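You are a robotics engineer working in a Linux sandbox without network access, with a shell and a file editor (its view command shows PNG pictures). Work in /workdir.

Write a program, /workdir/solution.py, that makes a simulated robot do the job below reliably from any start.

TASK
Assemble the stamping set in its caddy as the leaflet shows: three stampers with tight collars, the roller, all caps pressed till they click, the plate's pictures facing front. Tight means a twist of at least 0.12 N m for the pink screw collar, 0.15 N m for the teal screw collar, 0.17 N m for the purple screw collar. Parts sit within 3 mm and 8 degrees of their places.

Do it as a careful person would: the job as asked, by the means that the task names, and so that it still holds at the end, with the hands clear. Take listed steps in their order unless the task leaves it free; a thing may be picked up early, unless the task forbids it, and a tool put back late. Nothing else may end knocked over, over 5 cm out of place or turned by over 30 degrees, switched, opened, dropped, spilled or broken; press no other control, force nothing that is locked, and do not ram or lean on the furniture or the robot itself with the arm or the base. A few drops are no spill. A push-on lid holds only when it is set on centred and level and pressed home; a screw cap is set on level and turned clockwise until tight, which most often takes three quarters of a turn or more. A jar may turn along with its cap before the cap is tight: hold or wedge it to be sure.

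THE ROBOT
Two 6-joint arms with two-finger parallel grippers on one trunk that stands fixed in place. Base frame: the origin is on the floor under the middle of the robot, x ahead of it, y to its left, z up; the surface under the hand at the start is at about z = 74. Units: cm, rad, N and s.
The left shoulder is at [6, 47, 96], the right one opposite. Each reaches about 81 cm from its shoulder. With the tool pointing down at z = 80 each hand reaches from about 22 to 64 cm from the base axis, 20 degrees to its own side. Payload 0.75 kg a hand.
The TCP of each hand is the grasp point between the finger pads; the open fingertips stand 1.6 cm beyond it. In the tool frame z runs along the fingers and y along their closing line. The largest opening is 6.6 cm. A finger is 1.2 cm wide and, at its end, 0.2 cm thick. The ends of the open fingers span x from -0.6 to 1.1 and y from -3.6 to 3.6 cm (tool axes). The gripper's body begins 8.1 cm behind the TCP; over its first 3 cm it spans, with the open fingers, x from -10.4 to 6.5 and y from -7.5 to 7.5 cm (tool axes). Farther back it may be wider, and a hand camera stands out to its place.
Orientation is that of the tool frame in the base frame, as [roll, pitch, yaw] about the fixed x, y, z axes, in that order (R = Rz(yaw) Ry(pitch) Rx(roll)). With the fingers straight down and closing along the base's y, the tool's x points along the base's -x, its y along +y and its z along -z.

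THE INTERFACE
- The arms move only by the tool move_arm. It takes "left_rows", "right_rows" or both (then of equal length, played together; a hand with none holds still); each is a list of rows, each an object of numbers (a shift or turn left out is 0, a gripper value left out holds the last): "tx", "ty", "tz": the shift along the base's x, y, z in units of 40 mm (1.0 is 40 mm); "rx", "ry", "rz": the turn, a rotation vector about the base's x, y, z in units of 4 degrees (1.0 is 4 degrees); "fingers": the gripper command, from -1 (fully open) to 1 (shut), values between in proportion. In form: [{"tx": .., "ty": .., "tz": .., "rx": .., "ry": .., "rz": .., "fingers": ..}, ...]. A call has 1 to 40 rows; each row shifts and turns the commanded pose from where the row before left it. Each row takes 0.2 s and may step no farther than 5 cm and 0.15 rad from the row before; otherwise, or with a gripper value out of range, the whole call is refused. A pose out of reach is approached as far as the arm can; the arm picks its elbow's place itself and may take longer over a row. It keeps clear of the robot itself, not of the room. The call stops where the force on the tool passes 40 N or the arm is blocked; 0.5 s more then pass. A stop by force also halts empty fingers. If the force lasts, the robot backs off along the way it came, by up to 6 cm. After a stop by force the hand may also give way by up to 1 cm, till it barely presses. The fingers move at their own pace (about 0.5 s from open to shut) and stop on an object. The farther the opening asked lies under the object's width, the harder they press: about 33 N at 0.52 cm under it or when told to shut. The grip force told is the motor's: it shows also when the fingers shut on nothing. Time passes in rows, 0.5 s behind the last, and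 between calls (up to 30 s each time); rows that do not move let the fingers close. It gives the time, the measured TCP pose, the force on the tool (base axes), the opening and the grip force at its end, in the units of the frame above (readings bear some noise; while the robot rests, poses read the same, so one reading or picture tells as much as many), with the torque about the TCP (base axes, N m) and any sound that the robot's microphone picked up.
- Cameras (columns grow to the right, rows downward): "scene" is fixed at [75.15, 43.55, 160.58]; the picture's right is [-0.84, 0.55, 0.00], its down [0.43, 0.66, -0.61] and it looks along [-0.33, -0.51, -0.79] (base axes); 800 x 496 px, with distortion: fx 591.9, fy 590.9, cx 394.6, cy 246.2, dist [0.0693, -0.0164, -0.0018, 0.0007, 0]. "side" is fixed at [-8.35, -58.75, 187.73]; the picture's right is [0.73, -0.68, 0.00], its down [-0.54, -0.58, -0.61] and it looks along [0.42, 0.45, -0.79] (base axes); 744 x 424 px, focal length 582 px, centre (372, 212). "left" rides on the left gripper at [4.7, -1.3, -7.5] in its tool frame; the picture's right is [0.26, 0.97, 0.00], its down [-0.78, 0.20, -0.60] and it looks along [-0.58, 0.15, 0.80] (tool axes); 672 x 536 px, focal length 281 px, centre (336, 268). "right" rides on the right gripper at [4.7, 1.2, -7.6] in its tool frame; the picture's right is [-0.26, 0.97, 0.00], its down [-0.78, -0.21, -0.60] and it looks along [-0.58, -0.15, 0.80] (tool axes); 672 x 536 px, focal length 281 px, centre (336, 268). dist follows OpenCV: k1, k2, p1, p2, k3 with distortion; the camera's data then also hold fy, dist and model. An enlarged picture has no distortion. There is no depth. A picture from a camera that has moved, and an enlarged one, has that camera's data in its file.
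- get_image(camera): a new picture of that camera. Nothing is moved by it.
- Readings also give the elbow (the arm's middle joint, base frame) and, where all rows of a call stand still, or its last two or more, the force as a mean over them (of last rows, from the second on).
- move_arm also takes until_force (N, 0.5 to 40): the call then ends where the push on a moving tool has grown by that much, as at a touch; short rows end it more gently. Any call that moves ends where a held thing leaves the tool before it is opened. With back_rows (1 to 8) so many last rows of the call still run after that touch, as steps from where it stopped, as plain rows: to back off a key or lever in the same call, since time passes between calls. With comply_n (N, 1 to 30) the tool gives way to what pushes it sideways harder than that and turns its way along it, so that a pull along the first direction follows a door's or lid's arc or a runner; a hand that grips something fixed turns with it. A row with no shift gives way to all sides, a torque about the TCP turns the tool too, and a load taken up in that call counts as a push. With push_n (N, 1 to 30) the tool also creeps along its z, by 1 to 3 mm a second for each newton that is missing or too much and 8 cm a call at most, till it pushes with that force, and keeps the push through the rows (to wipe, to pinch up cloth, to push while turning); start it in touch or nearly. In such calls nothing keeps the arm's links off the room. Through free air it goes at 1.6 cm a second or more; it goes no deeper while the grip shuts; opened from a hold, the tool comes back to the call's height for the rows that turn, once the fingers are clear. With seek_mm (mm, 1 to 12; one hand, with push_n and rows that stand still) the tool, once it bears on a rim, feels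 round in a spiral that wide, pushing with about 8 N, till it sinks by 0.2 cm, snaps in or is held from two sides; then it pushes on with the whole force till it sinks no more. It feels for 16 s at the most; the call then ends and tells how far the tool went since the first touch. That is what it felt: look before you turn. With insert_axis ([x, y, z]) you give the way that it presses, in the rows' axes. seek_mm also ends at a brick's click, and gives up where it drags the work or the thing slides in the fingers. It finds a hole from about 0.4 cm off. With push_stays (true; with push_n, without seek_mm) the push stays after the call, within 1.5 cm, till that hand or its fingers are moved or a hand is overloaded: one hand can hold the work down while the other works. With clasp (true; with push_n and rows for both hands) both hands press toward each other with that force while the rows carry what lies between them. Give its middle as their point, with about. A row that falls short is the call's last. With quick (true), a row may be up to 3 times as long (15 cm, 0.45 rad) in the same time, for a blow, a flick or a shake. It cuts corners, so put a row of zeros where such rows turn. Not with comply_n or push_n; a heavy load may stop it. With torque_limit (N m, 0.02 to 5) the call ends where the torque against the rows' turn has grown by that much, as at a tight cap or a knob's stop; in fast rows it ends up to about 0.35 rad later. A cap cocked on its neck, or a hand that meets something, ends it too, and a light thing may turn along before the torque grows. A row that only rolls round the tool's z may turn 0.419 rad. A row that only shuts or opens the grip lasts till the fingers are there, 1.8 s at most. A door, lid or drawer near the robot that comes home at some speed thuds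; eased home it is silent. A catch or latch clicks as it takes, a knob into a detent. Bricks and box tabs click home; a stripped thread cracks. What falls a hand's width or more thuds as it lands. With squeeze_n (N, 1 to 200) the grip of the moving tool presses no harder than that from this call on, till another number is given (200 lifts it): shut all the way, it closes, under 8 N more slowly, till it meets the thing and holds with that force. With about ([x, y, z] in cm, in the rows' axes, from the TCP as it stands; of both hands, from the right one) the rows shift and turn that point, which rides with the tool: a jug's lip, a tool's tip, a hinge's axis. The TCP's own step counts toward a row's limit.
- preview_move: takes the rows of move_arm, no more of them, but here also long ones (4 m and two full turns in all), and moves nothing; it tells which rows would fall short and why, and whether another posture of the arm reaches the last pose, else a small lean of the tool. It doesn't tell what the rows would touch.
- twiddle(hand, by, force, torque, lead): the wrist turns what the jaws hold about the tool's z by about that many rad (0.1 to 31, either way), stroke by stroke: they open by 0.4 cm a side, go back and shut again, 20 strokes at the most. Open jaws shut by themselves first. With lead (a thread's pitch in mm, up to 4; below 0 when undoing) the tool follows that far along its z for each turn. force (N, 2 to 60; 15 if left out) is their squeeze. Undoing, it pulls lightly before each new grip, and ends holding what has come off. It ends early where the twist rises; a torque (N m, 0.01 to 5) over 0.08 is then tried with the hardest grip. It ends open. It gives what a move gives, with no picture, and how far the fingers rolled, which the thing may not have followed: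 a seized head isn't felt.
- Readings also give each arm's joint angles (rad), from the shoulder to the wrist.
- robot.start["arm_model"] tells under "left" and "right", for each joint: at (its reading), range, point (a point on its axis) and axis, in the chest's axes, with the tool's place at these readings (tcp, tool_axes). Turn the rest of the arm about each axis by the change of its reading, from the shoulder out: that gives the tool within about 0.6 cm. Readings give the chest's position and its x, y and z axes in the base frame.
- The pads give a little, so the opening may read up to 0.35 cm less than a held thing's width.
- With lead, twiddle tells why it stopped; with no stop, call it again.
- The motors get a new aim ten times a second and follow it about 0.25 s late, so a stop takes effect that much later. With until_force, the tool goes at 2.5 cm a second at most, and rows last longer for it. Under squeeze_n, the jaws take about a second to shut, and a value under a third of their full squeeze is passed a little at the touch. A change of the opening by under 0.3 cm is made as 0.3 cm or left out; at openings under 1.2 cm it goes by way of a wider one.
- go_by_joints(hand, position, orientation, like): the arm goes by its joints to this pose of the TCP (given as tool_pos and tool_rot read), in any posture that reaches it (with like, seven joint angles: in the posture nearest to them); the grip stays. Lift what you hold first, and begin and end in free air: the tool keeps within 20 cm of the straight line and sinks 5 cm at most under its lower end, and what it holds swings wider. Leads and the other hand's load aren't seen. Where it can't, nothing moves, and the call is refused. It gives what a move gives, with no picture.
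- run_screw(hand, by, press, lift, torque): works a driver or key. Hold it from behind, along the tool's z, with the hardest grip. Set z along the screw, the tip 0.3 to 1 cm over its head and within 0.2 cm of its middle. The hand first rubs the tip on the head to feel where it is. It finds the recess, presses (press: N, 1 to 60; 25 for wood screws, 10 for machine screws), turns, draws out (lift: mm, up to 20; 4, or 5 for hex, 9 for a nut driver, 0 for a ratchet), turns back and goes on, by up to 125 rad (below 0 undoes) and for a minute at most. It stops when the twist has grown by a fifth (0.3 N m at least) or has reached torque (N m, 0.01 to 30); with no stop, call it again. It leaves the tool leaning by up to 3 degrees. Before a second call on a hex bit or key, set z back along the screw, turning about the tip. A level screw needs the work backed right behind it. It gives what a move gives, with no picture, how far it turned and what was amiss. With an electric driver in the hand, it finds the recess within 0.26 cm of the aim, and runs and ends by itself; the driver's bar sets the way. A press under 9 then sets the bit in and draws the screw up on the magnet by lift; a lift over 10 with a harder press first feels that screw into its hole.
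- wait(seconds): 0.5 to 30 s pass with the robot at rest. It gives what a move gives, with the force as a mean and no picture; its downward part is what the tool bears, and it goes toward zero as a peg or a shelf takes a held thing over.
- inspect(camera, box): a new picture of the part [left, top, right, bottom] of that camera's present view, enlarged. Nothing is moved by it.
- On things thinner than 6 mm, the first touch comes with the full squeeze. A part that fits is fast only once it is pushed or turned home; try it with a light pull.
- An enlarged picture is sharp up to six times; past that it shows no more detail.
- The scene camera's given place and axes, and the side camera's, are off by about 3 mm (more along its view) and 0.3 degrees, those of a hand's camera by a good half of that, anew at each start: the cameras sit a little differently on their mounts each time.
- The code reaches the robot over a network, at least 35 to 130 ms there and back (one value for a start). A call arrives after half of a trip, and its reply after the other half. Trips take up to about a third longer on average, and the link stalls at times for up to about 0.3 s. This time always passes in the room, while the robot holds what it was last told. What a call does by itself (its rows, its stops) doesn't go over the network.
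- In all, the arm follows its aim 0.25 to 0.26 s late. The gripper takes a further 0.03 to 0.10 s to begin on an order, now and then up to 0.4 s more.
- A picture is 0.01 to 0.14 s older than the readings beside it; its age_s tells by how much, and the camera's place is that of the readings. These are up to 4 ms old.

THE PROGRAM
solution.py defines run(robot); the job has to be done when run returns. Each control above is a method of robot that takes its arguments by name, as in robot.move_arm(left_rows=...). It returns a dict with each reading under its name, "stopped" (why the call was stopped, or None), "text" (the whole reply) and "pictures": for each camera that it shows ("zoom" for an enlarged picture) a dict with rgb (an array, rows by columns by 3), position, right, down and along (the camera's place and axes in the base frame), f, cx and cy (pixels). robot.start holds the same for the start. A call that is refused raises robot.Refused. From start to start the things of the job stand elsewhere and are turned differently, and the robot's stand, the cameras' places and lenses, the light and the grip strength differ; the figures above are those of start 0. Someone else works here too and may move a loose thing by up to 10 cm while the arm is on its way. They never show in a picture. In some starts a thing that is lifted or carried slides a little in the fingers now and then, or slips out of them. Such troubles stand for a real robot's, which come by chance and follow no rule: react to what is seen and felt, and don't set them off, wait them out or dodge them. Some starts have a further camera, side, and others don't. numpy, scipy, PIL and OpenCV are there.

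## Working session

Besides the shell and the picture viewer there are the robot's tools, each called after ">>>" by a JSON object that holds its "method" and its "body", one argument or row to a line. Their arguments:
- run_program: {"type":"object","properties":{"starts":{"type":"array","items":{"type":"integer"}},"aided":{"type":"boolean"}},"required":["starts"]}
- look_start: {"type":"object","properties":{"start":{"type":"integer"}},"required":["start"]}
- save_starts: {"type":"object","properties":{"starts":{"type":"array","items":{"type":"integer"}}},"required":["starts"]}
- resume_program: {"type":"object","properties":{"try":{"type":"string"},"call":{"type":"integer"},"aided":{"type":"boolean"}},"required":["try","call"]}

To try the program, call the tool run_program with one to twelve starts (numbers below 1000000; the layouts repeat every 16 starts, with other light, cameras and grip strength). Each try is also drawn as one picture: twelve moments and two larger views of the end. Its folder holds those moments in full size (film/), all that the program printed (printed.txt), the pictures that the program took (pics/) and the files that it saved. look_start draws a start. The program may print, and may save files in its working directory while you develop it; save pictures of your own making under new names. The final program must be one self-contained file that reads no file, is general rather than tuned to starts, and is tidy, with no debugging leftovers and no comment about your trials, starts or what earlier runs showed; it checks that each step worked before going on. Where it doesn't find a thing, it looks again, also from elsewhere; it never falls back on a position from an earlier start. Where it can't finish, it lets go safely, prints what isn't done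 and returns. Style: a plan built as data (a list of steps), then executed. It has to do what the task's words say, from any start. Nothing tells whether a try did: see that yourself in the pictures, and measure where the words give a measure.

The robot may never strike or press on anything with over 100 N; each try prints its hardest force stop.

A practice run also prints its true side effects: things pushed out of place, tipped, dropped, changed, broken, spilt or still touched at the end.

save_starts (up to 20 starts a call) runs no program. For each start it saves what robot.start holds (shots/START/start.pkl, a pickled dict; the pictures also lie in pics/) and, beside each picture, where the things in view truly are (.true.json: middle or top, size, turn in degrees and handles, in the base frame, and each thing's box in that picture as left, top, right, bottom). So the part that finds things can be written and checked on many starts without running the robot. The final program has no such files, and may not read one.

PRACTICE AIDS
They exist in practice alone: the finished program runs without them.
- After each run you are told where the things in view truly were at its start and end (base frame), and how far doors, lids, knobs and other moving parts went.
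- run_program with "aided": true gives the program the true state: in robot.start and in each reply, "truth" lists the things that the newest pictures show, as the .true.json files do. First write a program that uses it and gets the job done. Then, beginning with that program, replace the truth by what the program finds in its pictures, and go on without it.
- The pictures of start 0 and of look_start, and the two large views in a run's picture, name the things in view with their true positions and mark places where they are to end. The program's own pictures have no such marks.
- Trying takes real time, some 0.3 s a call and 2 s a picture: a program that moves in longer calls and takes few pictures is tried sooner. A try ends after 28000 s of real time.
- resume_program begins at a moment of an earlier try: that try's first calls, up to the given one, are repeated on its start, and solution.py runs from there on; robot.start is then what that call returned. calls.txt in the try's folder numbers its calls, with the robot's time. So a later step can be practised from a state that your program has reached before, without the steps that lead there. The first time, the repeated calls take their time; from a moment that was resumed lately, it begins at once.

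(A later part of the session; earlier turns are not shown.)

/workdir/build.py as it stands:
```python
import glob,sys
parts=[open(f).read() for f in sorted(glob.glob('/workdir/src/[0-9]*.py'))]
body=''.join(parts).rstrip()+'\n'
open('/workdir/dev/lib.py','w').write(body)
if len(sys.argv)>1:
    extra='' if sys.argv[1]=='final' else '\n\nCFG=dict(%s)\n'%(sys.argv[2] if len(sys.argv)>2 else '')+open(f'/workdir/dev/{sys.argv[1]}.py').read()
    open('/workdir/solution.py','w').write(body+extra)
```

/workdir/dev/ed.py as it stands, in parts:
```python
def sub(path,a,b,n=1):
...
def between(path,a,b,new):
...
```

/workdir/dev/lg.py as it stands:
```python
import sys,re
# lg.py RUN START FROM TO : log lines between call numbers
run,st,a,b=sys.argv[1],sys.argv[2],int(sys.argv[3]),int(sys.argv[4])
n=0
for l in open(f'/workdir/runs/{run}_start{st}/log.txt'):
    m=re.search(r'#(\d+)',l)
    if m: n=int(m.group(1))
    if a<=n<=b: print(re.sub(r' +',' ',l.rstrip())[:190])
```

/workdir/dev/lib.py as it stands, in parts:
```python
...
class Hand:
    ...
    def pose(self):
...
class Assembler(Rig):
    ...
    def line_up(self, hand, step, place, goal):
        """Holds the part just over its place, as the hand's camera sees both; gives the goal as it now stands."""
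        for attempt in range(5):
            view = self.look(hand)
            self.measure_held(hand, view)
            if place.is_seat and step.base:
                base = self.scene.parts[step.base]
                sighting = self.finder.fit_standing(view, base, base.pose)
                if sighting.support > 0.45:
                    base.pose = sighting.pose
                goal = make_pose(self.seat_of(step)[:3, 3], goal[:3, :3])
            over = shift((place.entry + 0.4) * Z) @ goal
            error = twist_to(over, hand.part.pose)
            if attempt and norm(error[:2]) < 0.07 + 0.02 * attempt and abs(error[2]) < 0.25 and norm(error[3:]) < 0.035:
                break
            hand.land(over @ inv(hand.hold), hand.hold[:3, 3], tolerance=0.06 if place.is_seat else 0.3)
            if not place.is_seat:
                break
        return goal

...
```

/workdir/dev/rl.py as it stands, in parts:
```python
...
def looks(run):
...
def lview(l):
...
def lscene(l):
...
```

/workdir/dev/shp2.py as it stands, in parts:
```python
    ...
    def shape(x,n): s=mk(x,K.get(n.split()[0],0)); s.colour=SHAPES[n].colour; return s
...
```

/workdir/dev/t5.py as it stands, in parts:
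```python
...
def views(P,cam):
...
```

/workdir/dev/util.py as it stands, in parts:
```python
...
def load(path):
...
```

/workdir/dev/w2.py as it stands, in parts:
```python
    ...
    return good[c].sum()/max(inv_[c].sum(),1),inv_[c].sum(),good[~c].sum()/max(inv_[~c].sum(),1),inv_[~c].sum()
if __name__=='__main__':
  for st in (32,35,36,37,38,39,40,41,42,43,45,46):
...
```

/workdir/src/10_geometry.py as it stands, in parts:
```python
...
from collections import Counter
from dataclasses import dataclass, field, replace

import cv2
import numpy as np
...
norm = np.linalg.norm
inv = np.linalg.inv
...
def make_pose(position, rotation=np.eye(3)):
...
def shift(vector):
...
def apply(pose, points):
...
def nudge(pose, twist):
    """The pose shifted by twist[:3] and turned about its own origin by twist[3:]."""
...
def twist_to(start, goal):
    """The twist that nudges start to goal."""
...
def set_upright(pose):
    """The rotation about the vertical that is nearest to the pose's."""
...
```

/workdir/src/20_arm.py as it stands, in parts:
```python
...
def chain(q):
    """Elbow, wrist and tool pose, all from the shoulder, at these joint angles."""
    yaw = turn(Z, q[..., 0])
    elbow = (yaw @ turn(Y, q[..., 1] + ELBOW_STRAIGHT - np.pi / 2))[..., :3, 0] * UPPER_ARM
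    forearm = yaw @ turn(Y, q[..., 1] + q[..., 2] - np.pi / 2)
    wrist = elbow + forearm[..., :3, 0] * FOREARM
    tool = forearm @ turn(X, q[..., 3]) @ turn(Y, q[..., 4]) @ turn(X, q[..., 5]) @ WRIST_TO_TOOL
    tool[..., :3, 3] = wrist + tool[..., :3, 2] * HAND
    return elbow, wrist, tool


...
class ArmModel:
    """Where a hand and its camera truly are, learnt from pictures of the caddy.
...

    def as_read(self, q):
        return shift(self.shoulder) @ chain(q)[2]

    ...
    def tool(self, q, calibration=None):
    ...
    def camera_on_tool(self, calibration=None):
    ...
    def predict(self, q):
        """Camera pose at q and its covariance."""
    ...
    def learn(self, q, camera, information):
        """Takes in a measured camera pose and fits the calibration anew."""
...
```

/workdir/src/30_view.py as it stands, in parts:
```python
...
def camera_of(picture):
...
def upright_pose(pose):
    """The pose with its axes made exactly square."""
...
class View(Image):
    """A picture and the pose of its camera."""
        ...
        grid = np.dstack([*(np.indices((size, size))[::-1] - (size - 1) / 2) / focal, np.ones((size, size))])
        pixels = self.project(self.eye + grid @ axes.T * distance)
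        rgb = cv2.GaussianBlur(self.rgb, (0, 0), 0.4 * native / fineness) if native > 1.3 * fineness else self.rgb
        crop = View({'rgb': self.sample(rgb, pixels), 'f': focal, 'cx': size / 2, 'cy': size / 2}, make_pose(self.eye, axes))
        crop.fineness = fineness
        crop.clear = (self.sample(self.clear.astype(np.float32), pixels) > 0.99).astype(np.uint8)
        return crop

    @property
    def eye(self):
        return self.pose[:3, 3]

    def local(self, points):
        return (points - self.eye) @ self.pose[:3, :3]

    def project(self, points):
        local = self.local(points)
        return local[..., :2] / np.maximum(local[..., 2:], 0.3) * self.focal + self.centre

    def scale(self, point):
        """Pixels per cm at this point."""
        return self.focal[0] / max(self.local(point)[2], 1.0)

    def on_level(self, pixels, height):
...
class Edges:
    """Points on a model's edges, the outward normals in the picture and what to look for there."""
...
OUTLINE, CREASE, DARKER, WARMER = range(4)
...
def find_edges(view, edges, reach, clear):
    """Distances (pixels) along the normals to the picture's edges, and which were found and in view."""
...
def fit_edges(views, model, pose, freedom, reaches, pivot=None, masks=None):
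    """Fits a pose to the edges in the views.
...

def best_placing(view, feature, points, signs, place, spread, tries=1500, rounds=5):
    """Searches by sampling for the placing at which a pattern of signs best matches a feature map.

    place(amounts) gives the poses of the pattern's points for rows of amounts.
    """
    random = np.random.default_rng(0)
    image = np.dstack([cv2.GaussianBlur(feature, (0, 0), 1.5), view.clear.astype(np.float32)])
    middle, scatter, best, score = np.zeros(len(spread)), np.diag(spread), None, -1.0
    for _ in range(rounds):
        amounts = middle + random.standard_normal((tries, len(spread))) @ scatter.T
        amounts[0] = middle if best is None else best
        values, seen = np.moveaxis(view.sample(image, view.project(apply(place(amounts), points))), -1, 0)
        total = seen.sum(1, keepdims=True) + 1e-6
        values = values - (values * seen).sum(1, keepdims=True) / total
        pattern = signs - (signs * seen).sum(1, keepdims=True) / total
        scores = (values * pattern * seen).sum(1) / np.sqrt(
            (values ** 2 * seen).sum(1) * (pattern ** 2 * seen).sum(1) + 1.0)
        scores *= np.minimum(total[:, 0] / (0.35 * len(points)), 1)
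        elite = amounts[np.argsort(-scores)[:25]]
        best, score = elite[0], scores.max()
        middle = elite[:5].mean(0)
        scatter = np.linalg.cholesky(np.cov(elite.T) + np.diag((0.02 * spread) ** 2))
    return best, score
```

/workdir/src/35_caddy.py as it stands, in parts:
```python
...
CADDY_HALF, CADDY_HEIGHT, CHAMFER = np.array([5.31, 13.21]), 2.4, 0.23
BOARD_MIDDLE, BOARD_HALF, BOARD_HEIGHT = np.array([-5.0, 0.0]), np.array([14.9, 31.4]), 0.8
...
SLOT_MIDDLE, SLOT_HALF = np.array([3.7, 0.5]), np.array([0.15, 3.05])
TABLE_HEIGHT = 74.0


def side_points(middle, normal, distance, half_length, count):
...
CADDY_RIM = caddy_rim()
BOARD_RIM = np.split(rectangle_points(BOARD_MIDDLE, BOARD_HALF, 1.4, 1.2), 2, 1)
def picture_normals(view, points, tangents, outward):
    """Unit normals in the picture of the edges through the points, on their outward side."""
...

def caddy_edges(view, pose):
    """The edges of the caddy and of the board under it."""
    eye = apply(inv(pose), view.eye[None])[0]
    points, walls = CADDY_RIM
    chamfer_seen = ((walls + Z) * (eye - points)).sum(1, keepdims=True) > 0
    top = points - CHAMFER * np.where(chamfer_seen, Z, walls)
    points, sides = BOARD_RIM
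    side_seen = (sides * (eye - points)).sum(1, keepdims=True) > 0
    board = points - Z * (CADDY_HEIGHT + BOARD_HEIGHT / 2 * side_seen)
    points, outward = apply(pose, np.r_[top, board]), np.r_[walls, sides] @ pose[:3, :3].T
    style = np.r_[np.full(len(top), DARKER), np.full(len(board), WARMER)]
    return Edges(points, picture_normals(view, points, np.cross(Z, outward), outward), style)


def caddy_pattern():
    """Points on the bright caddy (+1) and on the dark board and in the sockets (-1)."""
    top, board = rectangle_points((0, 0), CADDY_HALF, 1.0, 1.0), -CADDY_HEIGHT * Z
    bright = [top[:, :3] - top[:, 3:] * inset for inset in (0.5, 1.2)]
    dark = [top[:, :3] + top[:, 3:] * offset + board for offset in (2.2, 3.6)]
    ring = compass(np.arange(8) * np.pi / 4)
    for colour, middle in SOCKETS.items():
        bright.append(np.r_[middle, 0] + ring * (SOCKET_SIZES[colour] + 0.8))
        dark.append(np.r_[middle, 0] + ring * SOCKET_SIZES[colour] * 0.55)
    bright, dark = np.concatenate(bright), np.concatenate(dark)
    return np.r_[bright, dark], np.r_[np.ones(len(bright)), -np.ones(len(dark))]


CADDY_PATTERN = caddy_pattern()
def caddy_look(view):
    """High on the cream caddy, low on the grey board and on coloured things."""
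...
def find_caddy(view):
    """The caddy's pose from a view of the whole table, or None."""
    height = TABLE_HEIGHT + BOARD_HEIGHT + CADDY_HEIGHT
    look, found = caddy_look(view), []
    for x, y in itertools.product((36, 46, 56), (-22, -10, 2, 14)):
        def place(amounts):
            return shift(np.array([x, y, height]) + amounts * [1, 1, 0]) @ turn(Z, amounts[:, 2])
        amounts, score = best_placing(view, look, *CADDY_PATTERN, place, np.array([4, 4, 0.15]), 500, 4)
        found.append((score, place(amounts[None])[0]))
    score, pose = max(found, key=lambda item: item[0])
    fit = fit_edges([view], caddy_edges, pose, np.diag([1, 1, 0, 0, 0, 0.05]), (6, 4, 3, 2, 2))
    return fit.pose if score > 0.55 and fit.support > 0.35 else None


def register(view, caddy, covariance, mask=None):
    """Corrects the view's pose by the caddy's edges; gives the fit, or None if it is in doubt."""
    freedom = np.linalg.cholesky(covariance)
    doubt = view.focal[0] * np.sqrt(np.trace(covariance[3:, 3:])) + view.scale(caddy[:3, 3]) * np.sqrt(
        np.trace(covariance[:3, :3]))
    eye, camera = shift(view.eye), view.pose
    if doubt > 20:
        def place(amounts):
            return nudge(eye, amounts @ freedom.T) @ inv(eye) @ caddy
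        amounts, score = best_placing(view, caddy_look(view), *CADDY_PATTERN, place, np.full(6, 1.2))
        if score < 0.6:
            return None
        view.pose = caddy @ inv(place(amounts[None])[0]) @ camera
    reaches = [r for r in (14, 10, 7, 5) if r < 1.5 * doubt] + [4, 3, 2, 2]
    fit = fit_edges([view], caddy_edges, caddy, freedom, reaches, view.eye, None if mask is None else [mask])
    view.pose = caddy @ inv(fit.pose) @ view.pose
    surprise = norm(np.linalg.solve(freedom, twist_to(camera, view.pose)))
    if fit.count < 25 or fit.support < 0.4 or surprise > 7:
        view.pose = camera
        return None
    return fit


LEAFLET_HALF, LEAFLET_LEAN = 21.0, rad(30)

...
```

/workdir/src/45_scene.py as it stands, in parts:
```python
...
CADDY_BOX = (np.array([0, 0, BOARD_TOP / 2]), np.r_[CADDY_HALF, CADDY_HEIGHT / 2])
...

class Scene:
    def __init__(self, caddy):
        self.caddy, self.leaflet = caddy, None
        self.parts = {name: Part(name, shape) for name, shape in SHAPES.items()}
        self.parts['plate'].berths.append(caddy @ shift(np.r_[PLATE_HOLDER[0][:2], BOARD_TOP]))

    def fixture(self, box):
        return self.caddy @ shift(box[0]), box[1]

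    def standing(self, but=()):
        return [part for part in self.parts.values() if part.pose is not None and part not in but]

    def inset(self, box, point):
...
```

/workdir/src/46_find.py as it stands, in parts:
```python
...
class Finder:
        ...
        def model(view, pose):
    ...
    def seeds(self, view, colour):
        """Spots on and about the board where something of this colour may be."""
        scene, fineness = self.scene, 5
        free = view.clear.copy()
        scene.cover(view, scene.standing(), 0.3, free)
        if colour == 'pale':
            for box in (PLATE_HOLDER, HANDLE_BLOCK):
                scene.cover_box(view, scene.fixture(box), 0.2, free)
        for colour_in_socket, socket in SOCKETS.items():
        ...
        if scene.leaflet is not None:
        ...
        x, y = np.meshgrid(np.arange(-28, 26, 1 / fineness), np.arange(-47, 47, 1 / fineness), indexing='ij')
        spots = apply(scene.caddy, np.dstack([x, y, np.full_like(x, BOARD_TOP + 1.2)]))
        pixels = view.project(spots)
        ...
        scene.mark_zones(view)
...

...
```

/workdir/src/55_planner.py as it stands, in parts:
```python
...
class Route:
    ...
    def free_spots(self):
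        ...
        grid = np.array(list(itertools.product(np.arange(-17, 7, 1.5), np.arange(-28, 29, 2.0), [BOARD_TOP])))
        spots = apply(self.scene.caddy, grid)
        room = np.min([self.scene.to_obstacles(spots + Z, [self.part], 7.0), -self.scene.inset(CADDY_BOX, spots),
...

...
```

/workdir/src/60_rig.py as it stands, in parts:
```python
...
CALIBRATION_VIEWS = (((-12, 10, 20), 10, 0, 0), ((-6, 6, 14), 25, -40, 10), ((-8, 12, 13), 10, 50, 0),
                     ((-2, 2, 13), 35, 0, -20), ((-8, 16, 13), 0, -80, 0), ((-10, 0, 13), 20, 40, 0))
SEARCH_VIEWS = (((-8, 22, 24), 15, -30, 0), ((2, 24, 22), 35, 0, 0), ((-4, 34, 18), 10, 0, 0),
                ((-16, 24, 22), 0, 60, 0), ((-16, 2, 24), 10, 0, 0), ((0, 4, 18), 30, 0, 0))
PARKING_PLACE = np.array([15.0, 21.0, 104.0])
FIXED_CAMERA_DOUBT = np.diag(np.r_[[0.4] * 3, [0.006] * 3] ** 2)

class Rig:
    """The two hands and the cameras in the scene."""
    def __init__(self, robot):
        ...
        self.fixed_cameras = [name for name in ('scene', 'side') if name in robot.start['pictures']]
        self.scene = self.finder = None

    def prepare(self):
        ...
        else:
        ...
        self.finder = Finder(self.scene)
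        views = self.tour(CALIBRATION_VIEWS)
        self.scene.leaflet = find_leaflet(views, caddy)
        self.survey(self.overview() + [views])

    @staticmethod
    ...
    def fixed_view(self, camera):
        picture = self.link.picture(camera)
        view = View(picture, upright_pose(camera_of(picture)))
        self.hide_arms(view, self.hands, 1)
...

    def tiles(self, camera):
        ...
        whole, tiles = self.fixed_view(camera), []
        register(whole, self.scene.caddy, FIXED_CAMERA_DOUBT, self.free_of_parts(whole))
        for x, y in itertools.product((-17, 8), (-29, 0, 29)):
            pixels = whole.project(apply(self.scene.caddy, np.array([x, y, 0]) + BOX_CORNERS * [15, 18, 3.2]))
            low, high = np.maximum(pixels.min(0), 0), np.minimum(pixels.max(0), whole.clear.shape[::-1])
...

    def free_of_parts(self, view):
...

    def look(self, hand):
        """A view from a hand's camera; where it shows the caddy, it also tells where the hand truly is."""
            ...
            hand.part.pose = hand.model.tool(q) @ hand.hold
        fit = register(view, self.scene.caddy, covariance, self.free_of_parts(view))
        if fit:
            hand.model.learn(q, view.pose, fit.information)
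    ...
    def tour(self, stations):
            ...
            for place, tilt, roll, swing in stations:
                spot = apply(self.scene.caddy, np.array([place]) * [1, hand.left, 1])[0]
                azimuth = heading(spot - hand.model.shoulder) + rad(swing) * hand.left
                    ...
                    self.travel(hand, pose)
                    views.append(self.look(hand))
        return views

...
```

```bash
cd /workdir; python dev/lg.py 024 39 960 1003 | grep -v "not registered" | grep -v "land " | cut -c1-135 | grep -v genexpr| head -20; echo ...; python dev/lg.py 024 37 800 866 | grep -v "not registered" | grep -v "land " | cut -c1-135 | grep -v genexpr | head -30; echo ...; python dev/lg.py 024 42 615 660 | grep -v "not registered" | grep -v "land " | cut -c1-135 | grep -v genexpr | head; grep -h "left the tool" runs/024_*/log.txt | cut -c1-80; grep -c MOVED runs/024_*/log.txt | tr '\n' ' '
```

```text
 #962 stroke 1140 w3.19 0.06 0.04 0.03 0.09 0.15 0.15 0.23 0.20 0.15 0.14 0.13 0.08 0.07 0.25 0.26 0.18 0.19 0.13 0.05 0.03
 #973 stroke 1157 w3.19 0.19 0.27 0.26 0.29 TIGHT
 #978 check_seated pink collar s0.54 sup0.62 moved [-0.02 0.01 0.01] err [ 0.08 0.11 -0.04] tilt 0/0
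 => truth [46.5, -1.7, 80.9] tilt 0 yaw -160.0 off seat [-0.1 -0.1 0.06]
STEP 8 put teal collar #978 t1531
 grasp right tilt 29 az 110 camz 0.4 q [0.65 0.82 1.27 0.55 0.94 1.03] h0.6 rise 3.6 66 29.1s
 TROUBLE #984 the teal collar is not where it was
 #1003 survey 4s caddy [ 48.25 -12.1 77.2 ] leaflet [65.29 -6.67]
 teal collar [43.1 -4.73 76.75] s0.73 az 136 err [-3.15 3.48 -4.65] tilt 86/0
STEP 8 put teal collar #1003 t1570
 TROUBLE #1003 no grasp takes the teal collar to its place
...
 #803 survey 3s caddy [44.08 -0.98 77.2 ] leaflet [60.55 -5.41]
 pink collar [42.6 9.4 81.33] s0.65 az 25 err [-0.18 -0.32 -0.17] tilt 6/7
 handle [ 60.2 -31.4 75.93] s0.69 az -2 err [ 0.22 -0.01 0.03] tilt 80/80
STEP 10 put pink collar #803 t1210
 grasp left tilt 17 az 12 camz -0.3 q [-0.9 0.67 1.39 0.28 0.96 -1.38] h0.9 rise 2.3 1 1.4s
 #809 locate s0.66 [42.72 9.67 81.57] err [-0.07 -0.05 0.07] tilt 2/7
 grasp left tilt 20 az 13 camz -0.3 q [-0.92 0.65 1.43 0.36 0.93 -1.44] h0.9 rise 2.3 1 2.4s
 #813 locate s0.67 [42.69 9.67 81.6 ] err [-0.1 -0.05 0.1 ] tilt 1/7
 #819 held s0.65 sup0.74 w3.21 foot [0.87 0.05 1.72] err [-0.09 0.02 0.06] tilt 2/7
 #820 MOVED pink barrel [41.8, 8.5, 78.3] 7 -> [41.8, 8.5, 81.3] 6
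 #820 MOVED pink jelly [42.2, 8.7, 81.3] 7 -> [42.1, 8.7, 84.4] 6
 #821 held s0.64 sup0.73 w3.21 foot [0.88 0.04 1.73] err [-0.08 -0.04 0.09] tilt 2/6
 place seat left tilt 22 az -95 camz -0.4 q [-0.7 0.61 1.53 -0.47 0.81 1.22]
 #822 MOVED pink barrel [41.8, 8.5, 81.3] 6 -> [41.6, 9.0, 84.2] 6
 #822 MOVED pink jelly [42.1, 8.7, 84.4] 6 -> [41.9, 9.2, 87.2] 6
 #823 MOVED pink barrel [41.6, 9.0, 84.2] 6 -> [41.0, 9.3, 84.0] 7
 #823 MOVED pink jelly [41.9, 9.2, 87.2] 6 -> [41.0, 9.0, 87.0] 7
 #824 MOVED pink barrel [41.0, 9.3, 84.0] 7 -> [41.4, 8.9, 81.3] 7
 #824 MOVED pink jelly [41.0, 9.0, 87.0] 7 -> [41.4, 8.6, 84.3] 7
 #826 held s0.62 sup0.72 w3.21 foot [0.87 0.04 1.74] err [ 0.02 -0.02 0.02] tilt 1/7
 #826 line_up pink barrel s0.37 sup0.23 moved [ 0. -0. 0.] err [ 0.13 -0.5 -2.93] tilt 2/7 dyaw -7
 #827 MOVED pink barrel [41.4, 8.9, 81.2] 7 -> [41.0, 8.4, 81.1] 8
 #827 MOVED pink jelly [41.4, 8.6, 84.3] 7 -> [41.0, 8.0, 84.1] 8
 #828 MOVED pink barrel [41.0, 8.4, 81.1] 8 -> [41.5, 8.9, 79.9] 8
 #828 MOVED pink jelly [41.0, 8.0, 84.1] 8 -> [41.5, 8.5, 82.9] 8
 #829 held s0.63 sup0.74 w3.21 foot [0.85 0.04 1.74] err [-0.02 -0.02 0.06] tilt 1/8
 #829 line_up pink barrel s0.42 sup0.30 moved [-0. -0.01 0.01] err [ 0.02 -0.54 -1.62] tilt 2/8 dyaw -7
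 #829 lower from [ 0.02 -0.01 1.64] [-1.4 0.2 -0.1]
 #830 MOVED pink jelly [41.5, 8.5, 82.9] 8 -> [41.4, 8.0, 82.5] 13
 #831 lowered False [ 0.07 -0.59 1.2 ] F [-0.9 -1.4 9.2]
...
 #615 stroke 1107 w4.66 0.03 -0.02 0.03 0.00 -0.00 -0.01 0.03 0.10 0.16 0.20 0.18 0.13 0.30 0.25 0.28 0.28 0.30 0.40 TIGHT
 #620 check_seated purple collar s0.75 sup0.89 moved [-0.09 0.03 0. ] err [ 0.03 -0.08 0. ] tilt 1/0
 => truth [41.6, -5.2, 80.9] tilt 0 yaw -117.0 off seat [-0.13 0.11 0. ]
STEP 8 put teal collar #620 t960
 grasp right tilt 15 az -46 camz -0.3 q [ 0.71 0.4 2.18 -0.52 0.61 1.95] h1.1 rise 2.1 1 0.4s
 #626 locate s0.93 [ 34.3 -29.34 75.7 ] err [-0.03 -0.02 0.1 ] tilt 0/0
 grasp right tilt 15 az -47 camz -0.3 q [ 0.71 0.4 2.18 -0.52 0.62 1.95] h0.9 rise 2.2 1 0.9s
 #632 locate s0.94 [ 34.32 -29.32 75.67] err [-0.01 -0. 0.07] tilt 0/0
 TROUBLE #637 the fingers are 0.0 cm apart and do not hold the part
 #658 survey 2s caddy [43.34 -1.82 77.2 ] leaflet [61.56 -3.35]
   #1343 move_arm STOP stopped in row 4 (right hand): the held thing left the to
 TROUBLE #1344 stopped in row 4 (right hand): the held thing left the tool; the 
   #1498 move_arm STOP stopped in row 2 (right hand): the held thing left the to
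 TROUBLE #1499 stopped in row 2 (right hand): the held thing left the tool; the 
runs/024_start32/log.txt:9 runs/024_start35/log.txt:24 runs/024_start36/log.txt:1 runs/024_start37/log.txt:41 runs/024_start38/log.txt:4 runs/024_start39/log.txt:0 runs/024_start40/log.txt:46 runs/024_start41/log.txt:2 runs/024_start42/log.txt:49 runs/024_start43/log.txt:0 runs/024_start45/log.txt:2 runs/024_start46/log.txt:0 
```

```bash
cd /workdir; python dev/lg.py 024 42 632 700 | grep -v "not registered" | grep -v genexpr | cut -c1-135 | head -8; grep MOVED runs/024_start42/log.txt | awk '{print $1,$3,$4}' | tr '\n' ';' | cut -c1-900; echo; grep MOVED runs/024_start{36,41}/log.txt; grep -h "stroke.*TIGHT" runs/024_start{36,41,42,43,46}/log.txt | cut -c1-170
```

```text
 #632 locate s0.94 [ 34.32 -29.32 75.67] err [-0.01 -0. 0.07] tilt 0/0
 TROUBLE #637 the fingers are 0.0 cm apart and do not hold the part
 #658 survey 2s caddy [43.34 -1.82 77.2 ] leaflet [61.56 -3.35]
STEP 10 put pink collar #658 t1000
 grasp right tilt 30 az -62 camz -0.5 q [ 0.75 0.88 1.27 -0.6 1.2 2.12] h1.1 rise 2.1 1 0.4s
 #664 locate s0.94 [ 48.84 -20.94 75.68] err [ 0.01 -0.12 0.08] tilt 0/0
 grasp right tilt 30 az -62 camz -0.5 q [ 0.75 0.88 1.26 -0.6 1.21 2.12] h1.1 rise 2.1 1 0.4s
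 #668 locate s0.95 [ 48.86 -20.94 75.72] err [ 0.02 -0.12 0.12] tilt 0/0
#703 pink barrel;#703 pink jelly;#705 pink barrel;#705 pink jelly;#706 pink barrel;#706 pink jelly;#707 pink barrel;#707 pink jelly;#708 pink barrel;#708 pink jelly;#709 pink barrel;#709 pink jelly;#710 pink barrel;#710 pink jelly;#711 pink barrel;#711 pink jelly;#712 pink barrel;#712 pink jelly;#714 pink barrel;#714 pink jelly;#715 pink barrel;#715 pink jelly;#716 pink barrel;#716 pink jelly;#717 pink barrel;#717 pink jelly;#718 pink barrel;#718 pink jelly;#719 pink barrel;#719 pink jelly;#720 pink barrel;#720 pink jelly;#721 pink barrel;#721 pink jelly;#723 pink barrel;#723 pink jelly;#724 pink barrel;#724 pink jelly;#725 pink barrel;#725 pink jelly;#726 pink barrel;#726 pink jelly;#728 pink jelly;#729 pink barrel;#729 pink jelly;#1021 teal barrel;#1021 teal jelly;#1022 teal barrel;#1022 teal jelly;

runs/024_start36/log.txt:   #630 MOVED teal jelly [51.5, 1.9, 81.2] 0 -> [51.7, 2.1, 81.6] 1
runs/024_start41/log.txt:   #64 MOVED purple barrel [37.6, 26.6, 77.0] 15 -> [43.4, 32.2, 76.6] 0
runs/024_start41/log.txt:   #845 MOVED teal jelly [46.9, -3.1, 81.7] 1 -> [46.8, -3.2, 81.2] 0
  #520 stroke 1101 w4.76 0.01 0.02 -0.01 -0.01 -0.04 -0.03 -0.06 0.01 0.12 0.14 0.17 0.18 0.23 0.30 0.34 0.44 TIGHT
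  #713 stroke 1105 w3.94 -0.02 -0.01 -0.02 -0.01 0.20 0.08 0.18 0.24 0.30 0.34 0.45 TIGHT
  #913 stroke 1147 w3.10 0.03 -0.01 0.11 0.10 0.01 0.05 0.08 0.20 0.22 0.05 0.22 0.31 TIGHT
  #697 stroke 1089 w4.64 0.04 0.03 0.05 0.06 0.06 0.01 0.02 0.11 0.17 0.25 0.33 0.41 TIGHT
  #893 stroke 1128 w3.88 0.03 0.32 0.46 TIGHT
  #1098 stroke 1128 w3.12 0.10 0.25 0.40 TIGHT
  #615 stroke 1107 w4.66 0.03 -0.02 0.03 0.00 -0.00 -0.01 0.03 0.10 0.16 0.20 0.18 0.13 0.30 0.25 0.28 0.28 0.30 0.40 TIGHT
  #871 stroke 1109 w3.15 0.09 -0.00 -0.04 -0.02 0.01 0.01 -0.01 0.03 0.03 0.01 0.03 0.12 0.22 0.34 TIGHT
  #1060 stroke 1104 w3.89 0.03 0.01 0.01 0.02 0.02 0.02 0.01 0.05 0.13 0.12 0.20 0.21 0.21 0.25 0.27 0.26 0.38 TIGHT
  #646 stroke 1160 w4.79 0.09 0.08 0.18 0.12 0.14 0.18 0.18 0.22 0.25 0.24 0.35 0.48 TIGHT
  #831 stroke 1105 w4.00 0.02 0.03 0.04 0.00 -0.05 0.01 -0.03 0.00 0.03 0.09 0.19 0.23 0.22 0.19 0.33 0.38 TIGHT
  #1059 stroke 1108 w3.21 0.00 0.02 0.31 TIGHT
  #499 stroke 1100 w4.66 0.07 0.08 0.05 0.02 0.01 0.03 0.01 0.11 0.14 0.15 0.21 0.26 0.37 0.31 0.28 0.34 0.67 TIGHT
  #674 stroke 1094 w3.92 0.02 0.10 0.05 0.08 -0.01 0.01 0.07 0.16 0.15 0.24 0.21 0.25 0.26 0.33 0.45 TIGHT
  #853 stroke 1118 w3.17 0.30 TIGHT
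```

```bash
cd /workdir; python dev/lg.py 024 42 696 735 | grep -v "pink jelly" | cut -c1-125 | head -24; cd dev; python - <<'E'
from rl import *
L=looks('024_start42')
for l in L:
    if l['n'] in (626,632): print(l['n'],l['tool'][:3,3]-l['off'],l['opening'],l['truth']['teal collar']['centre'])
E
sed -n 630,640p ../runs/024_start42/calls.txt; grep -n "teal collar" ../runs/024_start42/log.txt | head; sed -n '/#632 locate/,/#637/p' ../runs/024_start42/log.txt
```

```text
 #697 held s0.88 sup0.93 w3.15 foot [ 0.97 -0. 1.52] err [ 0.03 -0.03 0.08] tilt 0/1
 #697 line_up pink barrel s0.56 sup0.77 moved [0.01 0. 0. ] err [0.07 0.1 0.06] tilt 1/0 dyaw -1
 #697 lower from [-0.03 0.03 1.77] [ 0.2 -0.2 -0. ]
 #700 lowered False [0.15 0.19 0.66] F [-1.2 -1.4 10.3]
 #701 look right: not registered
 #701 held s0.74 sup0.88 w3.15 foot [ 0.97 -0.01 1.51] err [0.11 0.03 0.07] tilt 1/2
 #703 MOVED pink barrel [41.6, 8.4, 78.3] 2 -> [41.7, 8.2, 80.5] 3
 #704 held s0.65 sup0.76 w3.15 foot [0.96 0. 1.49] err [0.03 0.05 0.12] tilt 1/3
 #704 line_up pink barrel s0.34 sup0.22 moved [-0.01 -0.01 -0.01] err [-0.06 0.18 -2.25] tilt 1/3 dyaw -0
 #705 MOVED pink barrel [41.7, 8.2, 80.5] 3 -> [42.5, 7.6, 80.8] 2
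 #706 MOVED pink barrel [42.5, 7.6, 80.8] 2 -> [41.6, 8.2, 79.6] 2
 #707 MOVED pink barrel [41.6, 8.2, 79.6] 2 -> [42.6, 7.7, 81.1] 2
 #708 MOVED pink barrel [42.6, 7.7, 81.1] 2 -> [41.7, 8.4, 79.9] 1
 #709 MOVED pink barrel [41.7, 8.4, 79.9] 1 -> [42.6, 7.8, 81.1] 2
 #710 MOVED pink barrel [42.6, 7.8, 81.1] 2 -> [41.3, 8.2, 79.6] 3
 #711 MOVED pink barrel [41.3, 8.2, 79.6] 3 -> [42.5, 7.8, 80.9] 2
 #712 MOVED pink barrel [42.5, 7.8, 80.9] 2 -> [41.8, 8.6, 79.9] 1
 land 4 [0.18 0.26 0.25] trim [-0. 1. 9. 2. 1. -4.]
 #713 look right: not registered
 #713 held s0.66 sup0.78 w3.15 foot [ 0.96 -0.01 1.48] err [0.14 0.02 0.14] tilt 0/1
 #713 line_up pink barrel s0.31 sup0.16 moved [ 0. -0. -0.] err [-0.13 -0.21 -1.65] tilt 1/1 dyaw -0
 #714 MOVED pink barrel [41.8, 8.6, 79.9] 1 -> [42.6, 8.0, 80.8] 1
 #715 MOVED pink barrel [42.6, 8.0, 80.8] 1 -> [41.8, 8.6, 79.8] 1
 #716 MOVED pink barrel [41.8, 8.6, 79.8] 1 -> [42.5, 7.8, 81.2] 1
626 [ 34.29 -29.59  80.91] 5.76 [34.5, -29.5, 75.6]
632 [ 34.58 -29.73  79.13] 5.76 [34.5, -29.5, 75.6]
630 977.0 s move_arm
631 979.2 s move_arm
632 979.4 s get_image
633 980.9 s move_arm
634 983.1 s move_arm
635 984.5 s move_arm
636 985.8 s move_arm
637 987.2 s move_arm
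638 988.3 s move_arm
639 990.4 s move_arm
640 992.2 s move_arm
185:STEP 8 put teal collar #620 t960
299:STEP 8 put teal collar #876 t1362
317:  #919 check_seated teal collar s0.74 sup0.84 moved [ 0.01 -0.1  -0.01]  err [ 0.07 -0.07 -0.01] tilt 1/0
319:STEP 9 tighten teal collar #919 t1428
320:  #932 tighten teal collar s0.74 sup0.88 moved [-0.   -0.04 -0.01]  err [ 0.06 -0.12 -0.02] tilt 1/0
336:  #1065 check_seated teal collar s0.65 sup0.85 moved [-0.1  -0.2  -0.07]  err [-0.05 -0.12 -0.03] tilt 3/0
372:  #1149 line_up teal collar s0.67 sup0.91 moved [ 0.01 -0.02  0.01]  err [-0.04 -0.15 -0.02] tilt 3/0
374:  #1158 line_up teal collar s0.62 sup0.86 moved [-0.02 -0.02  0.01]  err [-0.06 -0.17 -0.01] tilt 2/0
  #632 locate s0.94 [ 34.32 -29.32  75.67]  err [-0.01 -0.    0.07] tilt 0/0
 TROUBLE #637 the fingers are 0.0 cm apart and do not hold the part
```

```bash
cd /workdir/dev; python - <<'E'
from rl import *
L=looks('024_start42')
print([(l['n'],l['truth']['teal collar']['centre'],l['truth']['teal collar']['yaw']) for l in L if l['n'] in (632,664)])
E
sed -n 14,45p ../src/30_view.py; sed -n 45,94p ../src/30_view.py
```

```text
[(632, [34.5, -29.5, 75.6], -90.0), (664, [36.0, -22.8, 75.6], -104.0)]


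def upright_pose(pose):
    """The pose with its axes made exactly square."""
    return make_pose(pose[:3, 3], Rotation.from_matrix(pose[:3, :3]).as_matrix())


class Image:
    """Pixels and the feature maps made from them.

    Fineness is in pixels per cm; clear marks the usable pixels; zones number the backgrounds.
    """

    def __init__(self, rgb, fineness=None):
        self.rgb, self.fineness, self.maps = rgb, fineness, {}
        self.clear = np.ones(rgb.shape[:2], np.uint8)
        self.zones = np.zeros_like(self.clear)

    def feature(self, name):
        if name not in self.maps:
            self.maps[name] = self.compute(name).astype(np.float32)
        return self.maps[name]

    def compute(self, name):
        if name == 'smooth':
            return cv2.GaussianBlur(self.rgb.astype(np.float32), (0, 0), 0.8)
        smooth = self.feature('smooth')
        if name == 'hsv':
            return cv2.cvtColor(smooth / 255, cv2.COLOR_RGB2HSV)
        if name == 'light':
            return np.log(smooth.mean(2) + 15)
        if name == 'warmth':
        if name == 'warmth':
            return np.log((smooth[..., 0] + 15) / (smooth[..., 2] + 15))
        if name == 'blue':
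            red, green, blue = np.moveaxis(smooth, 2, 0)
            blueness = (blue - np.maximum(green, 2 * red - green)) / (blue + 30)
            behind = [blueness[self.zones == zone] for zone in np.unique(self.zones)]
            usual = np.clip(max(np.percentile(values, 35) for values in behind if values.size > blueness.size / 12), 0, 0.13)
            return ramp(blueness, usual + 0.03, usual + 0.2)
        hue, saturation, value = np.moveaxis(self.feature('hsv'), 2, 0)
        if name == 'saturation':
            return saturation
        if name == 'pale':
            return self.paleness() * ramp(saturation, 0.4, 0.28)
        middle, width, pale, full = HUES[name]
        fitting = ramp(np.abs(wrap(hue - middle, 360)), 1.4 * width, 0.8 * width)
        return fitting * ramp(saturation, pale, full) * ramp(saturation * value, 0.02, 0.05)

    def paleness(self):
        """How much whiter each pixel is than any background that may lie behind it."""
        result = np.ones(self.clear.shape, np.float32)
        margin = np.ones((2 * int(0.25 * self.fineness) + 3,) * 2, np.uint8)
        for zone in np.unique(self.zones):
            inside = (self.zones == zone) & (self.clear > 0)
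            if inside.sum() > self.fineness ** 2:
                filled = np.where(inside[..., None], self.rgb, np.median(self.rgb[inside], 0).astype(np.uint8))
                behind = cv2.medianBlur(filled, min(int(4.5 * self.fineness) * 2 + 1, 255))
                red, _, blue = np.moveaxis(np.log((self.feature('smooth') + 15) / (behind + 15.0)), 2, 0)
                whiter = ramp(np.maximum(blue, 1.6 * (blue - red) + 0.3 * np.minimum(red, 0)), 0.03, 0.2)
                near = cv2.dilate((self.zones == zone).astype(np.uint8), margin) > 0
                result[near] = np.minimum(result, whiter)[near]
        return result

    def evidence(self, colour):
        """How much each pixel looks like a part of this colour, the glints on it included."""
        likeness = self.feature(colour)
        if colour in ('pale', 'blue'):
            return likeness
        if (colour, 'glints') not in self.maps:
            light, glints = self.feature('light'), np.zeros_like(likeness)
            for outline in cv2.findContours((likeness > 0.5).astype(np.uint8), cv2.RETR_EXTERNAL, cv2.CHAIN_APPROX_SIMPLE)[0]:
                if len(outline) > 8:
                    hull = cv2.fillConvexPoly(np.zeros_like(self.clear), cv2.convexHull(outline), 1) > 0
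                    usual = np.median(light[hull & (likeness > 0.5)])
                    glints[hull] = ramp(light[hull], usual + 0.2, usual + 0.5) * ramp(self.feature('warmth')[hull], 0.25, 0.12)
            self.maps[colour, 'glints'] = np.maximum(likeness, 0.8 * glints)
        return self.maps[colour, 'glints']


class View(Image):
    """A picture and the pose of its camera."""
```

```bash
cd /workdir/dev; cat ed.py; grep -n "scene.caddy\|self.caddy" ../src/4[56]*.py ../src/5*.py | cut -c1-150 | wc -l; python - <<'E'
from ed import *
f='35_caddy.py'
between(f,'def caddy_edges(view, pose):','def caddy_pattern():','''def caddy_edges(view, pose, with_board=False):
    """The edges of the caddy, and of the board under it as long as the caddy has not been touched."""
    eye = apply(inv(pose), view.eye[None])[0]
    points, walls = CADDY_RIM
    chamfer_seen = ((walls + Z) * (eye - points)).sum(1, keepdims=True) > 0
    top = points - CHAMFER * np.where(chamfer_seen, Z, walls)
    points, sides = BOARD_RIM if with_board else np.zeros((2, 0, 3))
    side_seen = (sides * (eye - points)).sum(1, keepdims=True) > 0
    board = points - Z * (CADDY_HEIGHT + BOARD_HEIGHT / 2 * side_seen)
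    points, outward = apply(pose, np.r_[top, board]), np.r_[walls, sides] @ pose[:3, :3].T
    style = np.r_[np.full(len(top), DARKER), np.full(len(board), WARMER)]
    return Edges(points, picture_normals(view, points, np.cross(Z, outward), outward), style)


''')
sub(f,"fit = fit_edges([view], caddy_edges, pose, np.diag","fit = fit_edges([view], partial(caddy_edges, with_board=True), pose, np.diag")
between(f,'def register(view, caddy, covariance, mask=None):','LEAFLET_HALF, LEAFLET_LEAN','''def fit_caddy(view, caddy, freedom, mask, with_board=False):
    """Fits the caddy, which may seem off by the freedom's twists about the eye; its own edges give the support."""
    def place(amounts):
        return nudge(shift(view.eye), amounts @ freedom.T) @ shift(-view.eye) @ caddy

    doubt = view.focal[0] * norm(freedom[3:]) + view.scale(caddy[:3, 3]) * norm(freedom[:3])
    reaches, fits = [r for r in (14, 10, 7, 5) if r < 1.5 * doubt] + [4, 3, 2, 2], []
    for seed in range(8 if doubt > 14 else 1):
        start = caddy
        if seed:
            spread = np.full(freedom.shape[1], 1.2)
            start = place(best_placing(view, caddy_look(view), *CADDY_PATTERN, place, spread, seed=seed)[0][None])[0]
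        fit = fit_edges([view], partial(caddy_edges, with_board=with_board and seed % 2 == 0), start, freedom, reaches, view.eye, [mask])
        fit = fit_edges([view], partial(caddy_edges, with_board=with_board), fit.pose, freedom, (3, 2), view.eye, [mask]) if seed else fit
        offsets, found, in_view = find_edges(view, caddy_edges(view, fit.pose), 2, mask)
        fits.append(replace(fit, support=(found & (np.abs(offsets) < 1.2)).sum() / max(in_view.sum(), 25), count=in_view.sum()))
        if fits[-1].support > SURE_SUPPORT or (seed > 1 and max(fit.count for fit in fits) < 25):
            break
    return max(fits, key=lambda fit: fit.support)


def sliding_freedom(view, caddy, reach):
    """The twists about the eye by which the caddy may have slid on the board."""
    turning = np.r_[np.cross(Z, view.eye - caddy[:3, 3]), Z] / 15
    return reach * np.c_[np.eye(6)[:, :2], turning]


''')
sub(f,"TABLE_HEIGHT = 74.0\n","TABLE_HEIGHT = 74.0\nSURE_SUPPORT, LEAST_SUPPORT = 0.92, 0.65\n")
sub('10_geometry.py',"from dataclasses import dataclass, field, replace\n","from dataclasses import dataclass, field, replace\nfrom functools import partial\n")
sub('30_view.py',"tries=1500, rounds=5):","tries=1500, rounds=5, seed=0):")
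sub('30_view.py',"random = np.random.default_rng(0)\n    image","random = np.random.default_rng(seed)\n    image")
f='45_scene.py'
sub(f,"""class Scene:
    def __init__(self, caddy):
        self.caddy, self.leaflet = caddy, None""","""class Scene:
    \"\"\"The caddy, the board (in the frame that the caddy had at first), the leaflet and the parts.\"\"\"

    def __init__(self, caddy):
        self.caddy, self.board, self.leaflet = caddy, caddy, None""")
sub(f,"""        return self.caddy @ shift(box[0]), box[1]
""","""        return (self.caddy if box is CADDY_BOX else self.board) @ shift(box[0]), box[1]

    def slide_caddy(self, pose):
        \"\"\"Takes note that the caddy has slid, with what stands in it.\"\"\"
        moved = make_pose(np.r_[pose[:2, 3], self.caddy[2, 3]], set_upright(pose))
        for part in self.standing():
            if part.placed:
                part.pose = moved @ inv(self.caddy) @ part.pose
        self.caddy = moved
""")
f='60_rig.py'
sub(f,"""        self.scene = self.finder = None
""","""        self.scene, self.finder, self.fixed_poses = None, None, {}
""")
sub(f,"""        views = self.tour(CALIBRATION_VIEWS)
        self.scene.leaflet""","""        views = self.tour(CALIBRATION_VIEWS)
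        if not all(hand.model.calibrated for hand in self.hands):
            views += self.tour(SEARCH_VIEWS + CALIBRATION_VIEWS)
        self.scene.leaflet""")
sub(f,"view = View(picture, upright_pose(camera_of(picture)))","view = View(picture, self.fixed_poses.get(camera, upright_pose(camera_of(picture))))")
sub(f,"""        register(whole, self.scene.caddy, FIXED_CAMERA_DOUBT, self.free_of_parts(whole))
        for x, y in itertools.product((-17, 8), (-29, 0, 29)):
            pixels = whole.project(apply(self.scene.caddy,""","""        if camera in self.fixed_poses:
            self.follow_caddy(whole, 0.02 * FIXED_CAMERA_DOUBT, 1.5)
        elif self.register(whole, FIXED_CAMERA_DOUBT, untouched=True, least=0.5):
            self.fixed_poses[camera] = whole.pose
        for x, y in itertools.product((-17, 8), (-29, 0, 29)):
            pixels = whole.project(apply(self.scene.board,""")
sub(f,"FIXED_CAMERA_DOUBT = np.diag(np.r_[[0.4] * 3, [0.006] * 3] ** 2)","FIXED_CAMERA_DOUBT = np.diag([0.4] * 3 + [0.006] * 3)")
sub(f,"""    def look(self, hand):""","""    def register(self, view, doubt, untouched=False, least=LEAST_SUPPORT):
        \"\"\"Corrects a view's pose, off by the doubt's twists, by the caddy; gives the fit if it holds.\"\"\"
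        mask = self.free_of_parts(view)
        fit = fit_caddy(view, self.scene.caddy, doubt, mask, untouched)
        if not untouched and fit.count > 45 and fit.support < 0.8 and self.follow_caddy(view, doubt, 0.5):
            fit = fit_caddy(view, self.scene.caddy, doubt, mask)
        if fit.count < 25 or fit.support < least:
            return None
        view.pose = self.scene.caddy @ inv(fit.pose) @ view.pose
        return fit

    def follow_caddy(self, view, doubt, reach):
        \"\"\"Looks whether the caddy has slid, by about this reach.\"\"\"
        freedom = np.c_[doubt, sliding_freedom(view, self.scene.caddy, reach)]
        fit = fit_caddy(view, self.scene.caddy, freedom, self.free_of_parts(view))
        slid = fit.count > 45 and fit.support > SURE_SUPPORT and norm(twist_to(fit.pose, self.scene.caddy) * [1, 1, 0, 0, 0, 12]) > 0.25
        if slid:
            self.scene.slide_caddy(fit.pose)
        return slid

    def look(self, hand):""")
sub(f,"""        fit = register(view, self.scene.caddy, covariance, self.free_of_parts(view))
""","""        untouched = not any(part.pose is not None for part in self.scene.parts.values())
        fit = self.register(view, np.linalg.cholesky(covariance), untouched, SURE_SUPPORT if untouched else LEAST_SUPPORT)
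""")
sub(f,"""                    views.append(self.look(hand))
""","""                    view = self.look(hand)
                    views += [view] * (hand.model.calibrated or hand.model.has_seen(hand.q))
""")
sub(f,"spot = apply(self.scene.caddy, np.array([place])","spot = apply(self.scene.board, np.array([place])")
sub('20_arm.py',"""    def as_read(self, q):""","""    @property
    def calibrated(self):
        return len(self.sightings) >= 4

    def has_seen(self, q):
        return any(np.allclose(q, sighting[0]) for sighting in self.sightings)

    def as_read(self, q):""")
sub('46_find.py',"spots = apply(scene.caddy, np.dstack(","spots = apply(scene.board, np.dstack(")
sub('55_planner.py',"spots = apply(self.scene.caddy, grid)","spots = apply(self.scene.board, grid)")
E
cd ..; python build.py
cat > dev/w3.py <<'E'
from rl import *
import sys
class FH:
    def __init__(s,name,model): s.name,s.model,s.part,s.fix=name,model,None,np.eye(4)
def replay(run,st,N=45,verbose=False):
    L=looks(f'{run}_start{st}'); S=pickle.load(open(sorted(glob.glob(f'/workdir/runs/{run}_start{st}/state*'))[0],'rb'))
    R=Rig.__new__(Rig); M={a['name']:ArmModel(b['shoulder'],b['mount']) for a,b in S[1]}; caddy=L[0]['caddy']; out={'left':[],'right':[]}
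    for l in L[:N]:
        R.scene=lscene(l); R.scene.slide_caddy(caddy); m=M[l['hand']]; q=l['q']; pose,cov=m.predict(q); v=lview(l); v.pose=pose
        if l['held']: p=R.scene.parts[l['held']]; p.pose=m.tool(q)@inv(l['tool'])@p.pose
        un=not R.scene.standing(); t=time.time()
        fit=R.register(v,np.linalg.cholesky(cov),un,SURE_SUPPORT if un else LEAST_SUPPORT)
        if fit: m.learn(q,v.pose,fit.information)
        s='%.2f'%fit.support if fit else '-'
        if not np.allclose(caddy,R.scene.caddy): s+='(#%d slid %s)'%(l['n'],twist_to(L[0]['caddy'],R.scene.caddy)[[0,1,5]]*[1,1,57]); caddy=R.scene.caddy
        if time.time()-t>1.5: s+='[%.0fs]'%(time.time()-t)
        out[l['hand']].append(s); l['pose']=v.pose; l['tool']=v.pose@inv(m.camera_on_tool()); l['reg']=bool(fit); l['caddy2']=caddy
    return L,out
if __name__=='__main__':
    for st in sys.argv[2:]:
        L,out=replay('024',st,int(sys.argv[1]))
        for h,o in out.items(): print(st,h[0],' '.join(o[:6]),'|',' '.join(s for s in o[6:] if len(s)>4 or s<'0.85'),'n',len(o))
E
cd dev; time python w3.py 60 38 45 40 42
```

```text
def sub(path,a,b,n=1):
    path='/workdir/src/'+path if not path.startswith('/') else path
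    s=open(path).read(); assert a in s,(path,a); open(path,'w').write(s.replace(a,b,n))
def between(path,a,b,new):
    path='/workdir/src/'+path if not path.startswith('/') else path
    s=open(path).read(); i=s.index(a); j=s.index(b,i) if b else len(s); open(path,'w').write(s[:i]+new+s[j:])
12
38 l 0.99 0.99 0.99 0.98 0.97 0.99 | - - - - - - - - - - - - - - 0.81 0.84 0.77 - - - - - - - 1.00(#297 slid [-0.55  0.22  0.26]) 0.84 0.82 0.81 0.83 0.84 0.83 - - - - - n 54
38 r 1.00 1.00 1.00 0.99 1.00 1.00 |  n 6
45 l 1.00 0.99 0.96 0.99 1.00 0.99 | - - - - - - - - - n 24
45 r 0.98 1.00 1.00 1.00 0.97 1.00 | - 0.83 0.83 0.83 0.84 0.80 n 36
40 l 0.98 1.00 0.97 1.00 0.97 0.99 | - - - - - - - - - - - - - - - - n 46
40 r 1.00 0.99 1.00 1.00 1.00 1.00 | - - n 14
42 l 0.99 0.99 0.99 0.99 1.00 1.00 | - - - - - - - - - - - - - - - - - - - - - - - - - n 54
42 r 1.00 1.00 0.99 0.99 1.00 1.00 |  n 6
real	0m23.209s
user	0m22.863s
sys	0m2.285s
```

```bash
cd /workdir/dev; python - <<'E'
from ed import *
f='35_caddy.py'
between(f,"        fit = fit_edges([view], partial(caddy_edges, with_board=with_board and seed","        offsets, found, in_view","        fit = fit_edges([view], partial(caddy_edges, with_board=with_board), start, freedom, reaches, view.eye, [mask])\n")
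f='60_rig.py'
sub(f,"""                    view = self.look(hand)
                    views += [view] * (hand.model.calibrated or hand.model.has_seen(hand.q))
""","""                    known, view = len(hand.model.sightings), self.look(hand)
                    if hand.model.calibrated or len(hand.model.sightings) > known:
                        views.append(view)
""")
sub('20_arm.py',"""    def has_seen(self, q):
        return any(np.allclose(q, sighting[0]) for sighting in self.sightings)

""","")
E
cd ..; python build.py; cd dev; time python w3.py 12 32 35 36 37 38 39 40 41 42 43 45 46 | cut -d'|' -f1 | paste - -
```

```text
32 l 1.00 1.00 0.99 0.97 1.00 1.00 	32 r 1.00 1.00 1.00 1.00 0.97 0.99 
35 l 0.99 1.00 0.99 1.00 1.00 1.00 	35 r 1.00 1.00 1.00 1.00 1.00 1.00 
36 l 0.99 1.00 0.98 1.00 1.00 1.00 	36 r 1.00 1.00 1.00 1.00 1.00 1.00 
37 l 1.00 1.00 0.99 0.97 1.00 1.00 	37 r 1.00 1.00 1.00 1.00 1.00 1.00 
38 l 1.00 0.99 0.99 0.97 - 0.99 	38 r 1.00 1.00 1.00 0.99 1.00 1.00 
39 l 0.98 0.97 0.95 0.99 0.96 0.95 	39 r 1.00 1.00 1.00 1.00 1.00 1.00 
40 l 0.98 1.00 0.97 1.00 0.97 0.99 	40 r 1.00 0.99 1.00 1.00 1.00 1.00 
41 l 1.00 0.99 0.97 0.98 1.00 0.99 	41 r 1.00 1.00 1.00 0.98 1.00 1.00 
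42 l 0.99 0.99 0.99 0.99 1.00 1.00 	42 r 1.00 1.00 0.99 0.99 1.00 1.00 
43 l 0.99 1.00 0.96 1.00 1.00 0.99 	43 r 1.00 0.99 1.00 1.00 1.00 1.00 
45 l 1.00 0.99 0.94 0.98 1.00 0.99 	45 r 0.98 1.00 1.00 1.00 0.97 1.00 
46 l 0.99 1.00 0.99 1.00 1.00 1.00 	46 r 1.00 1.00 1.00 0.99 1.00 1.00 
real	0m6.482s
user	0m6.397s
sys	0m0.330s
```

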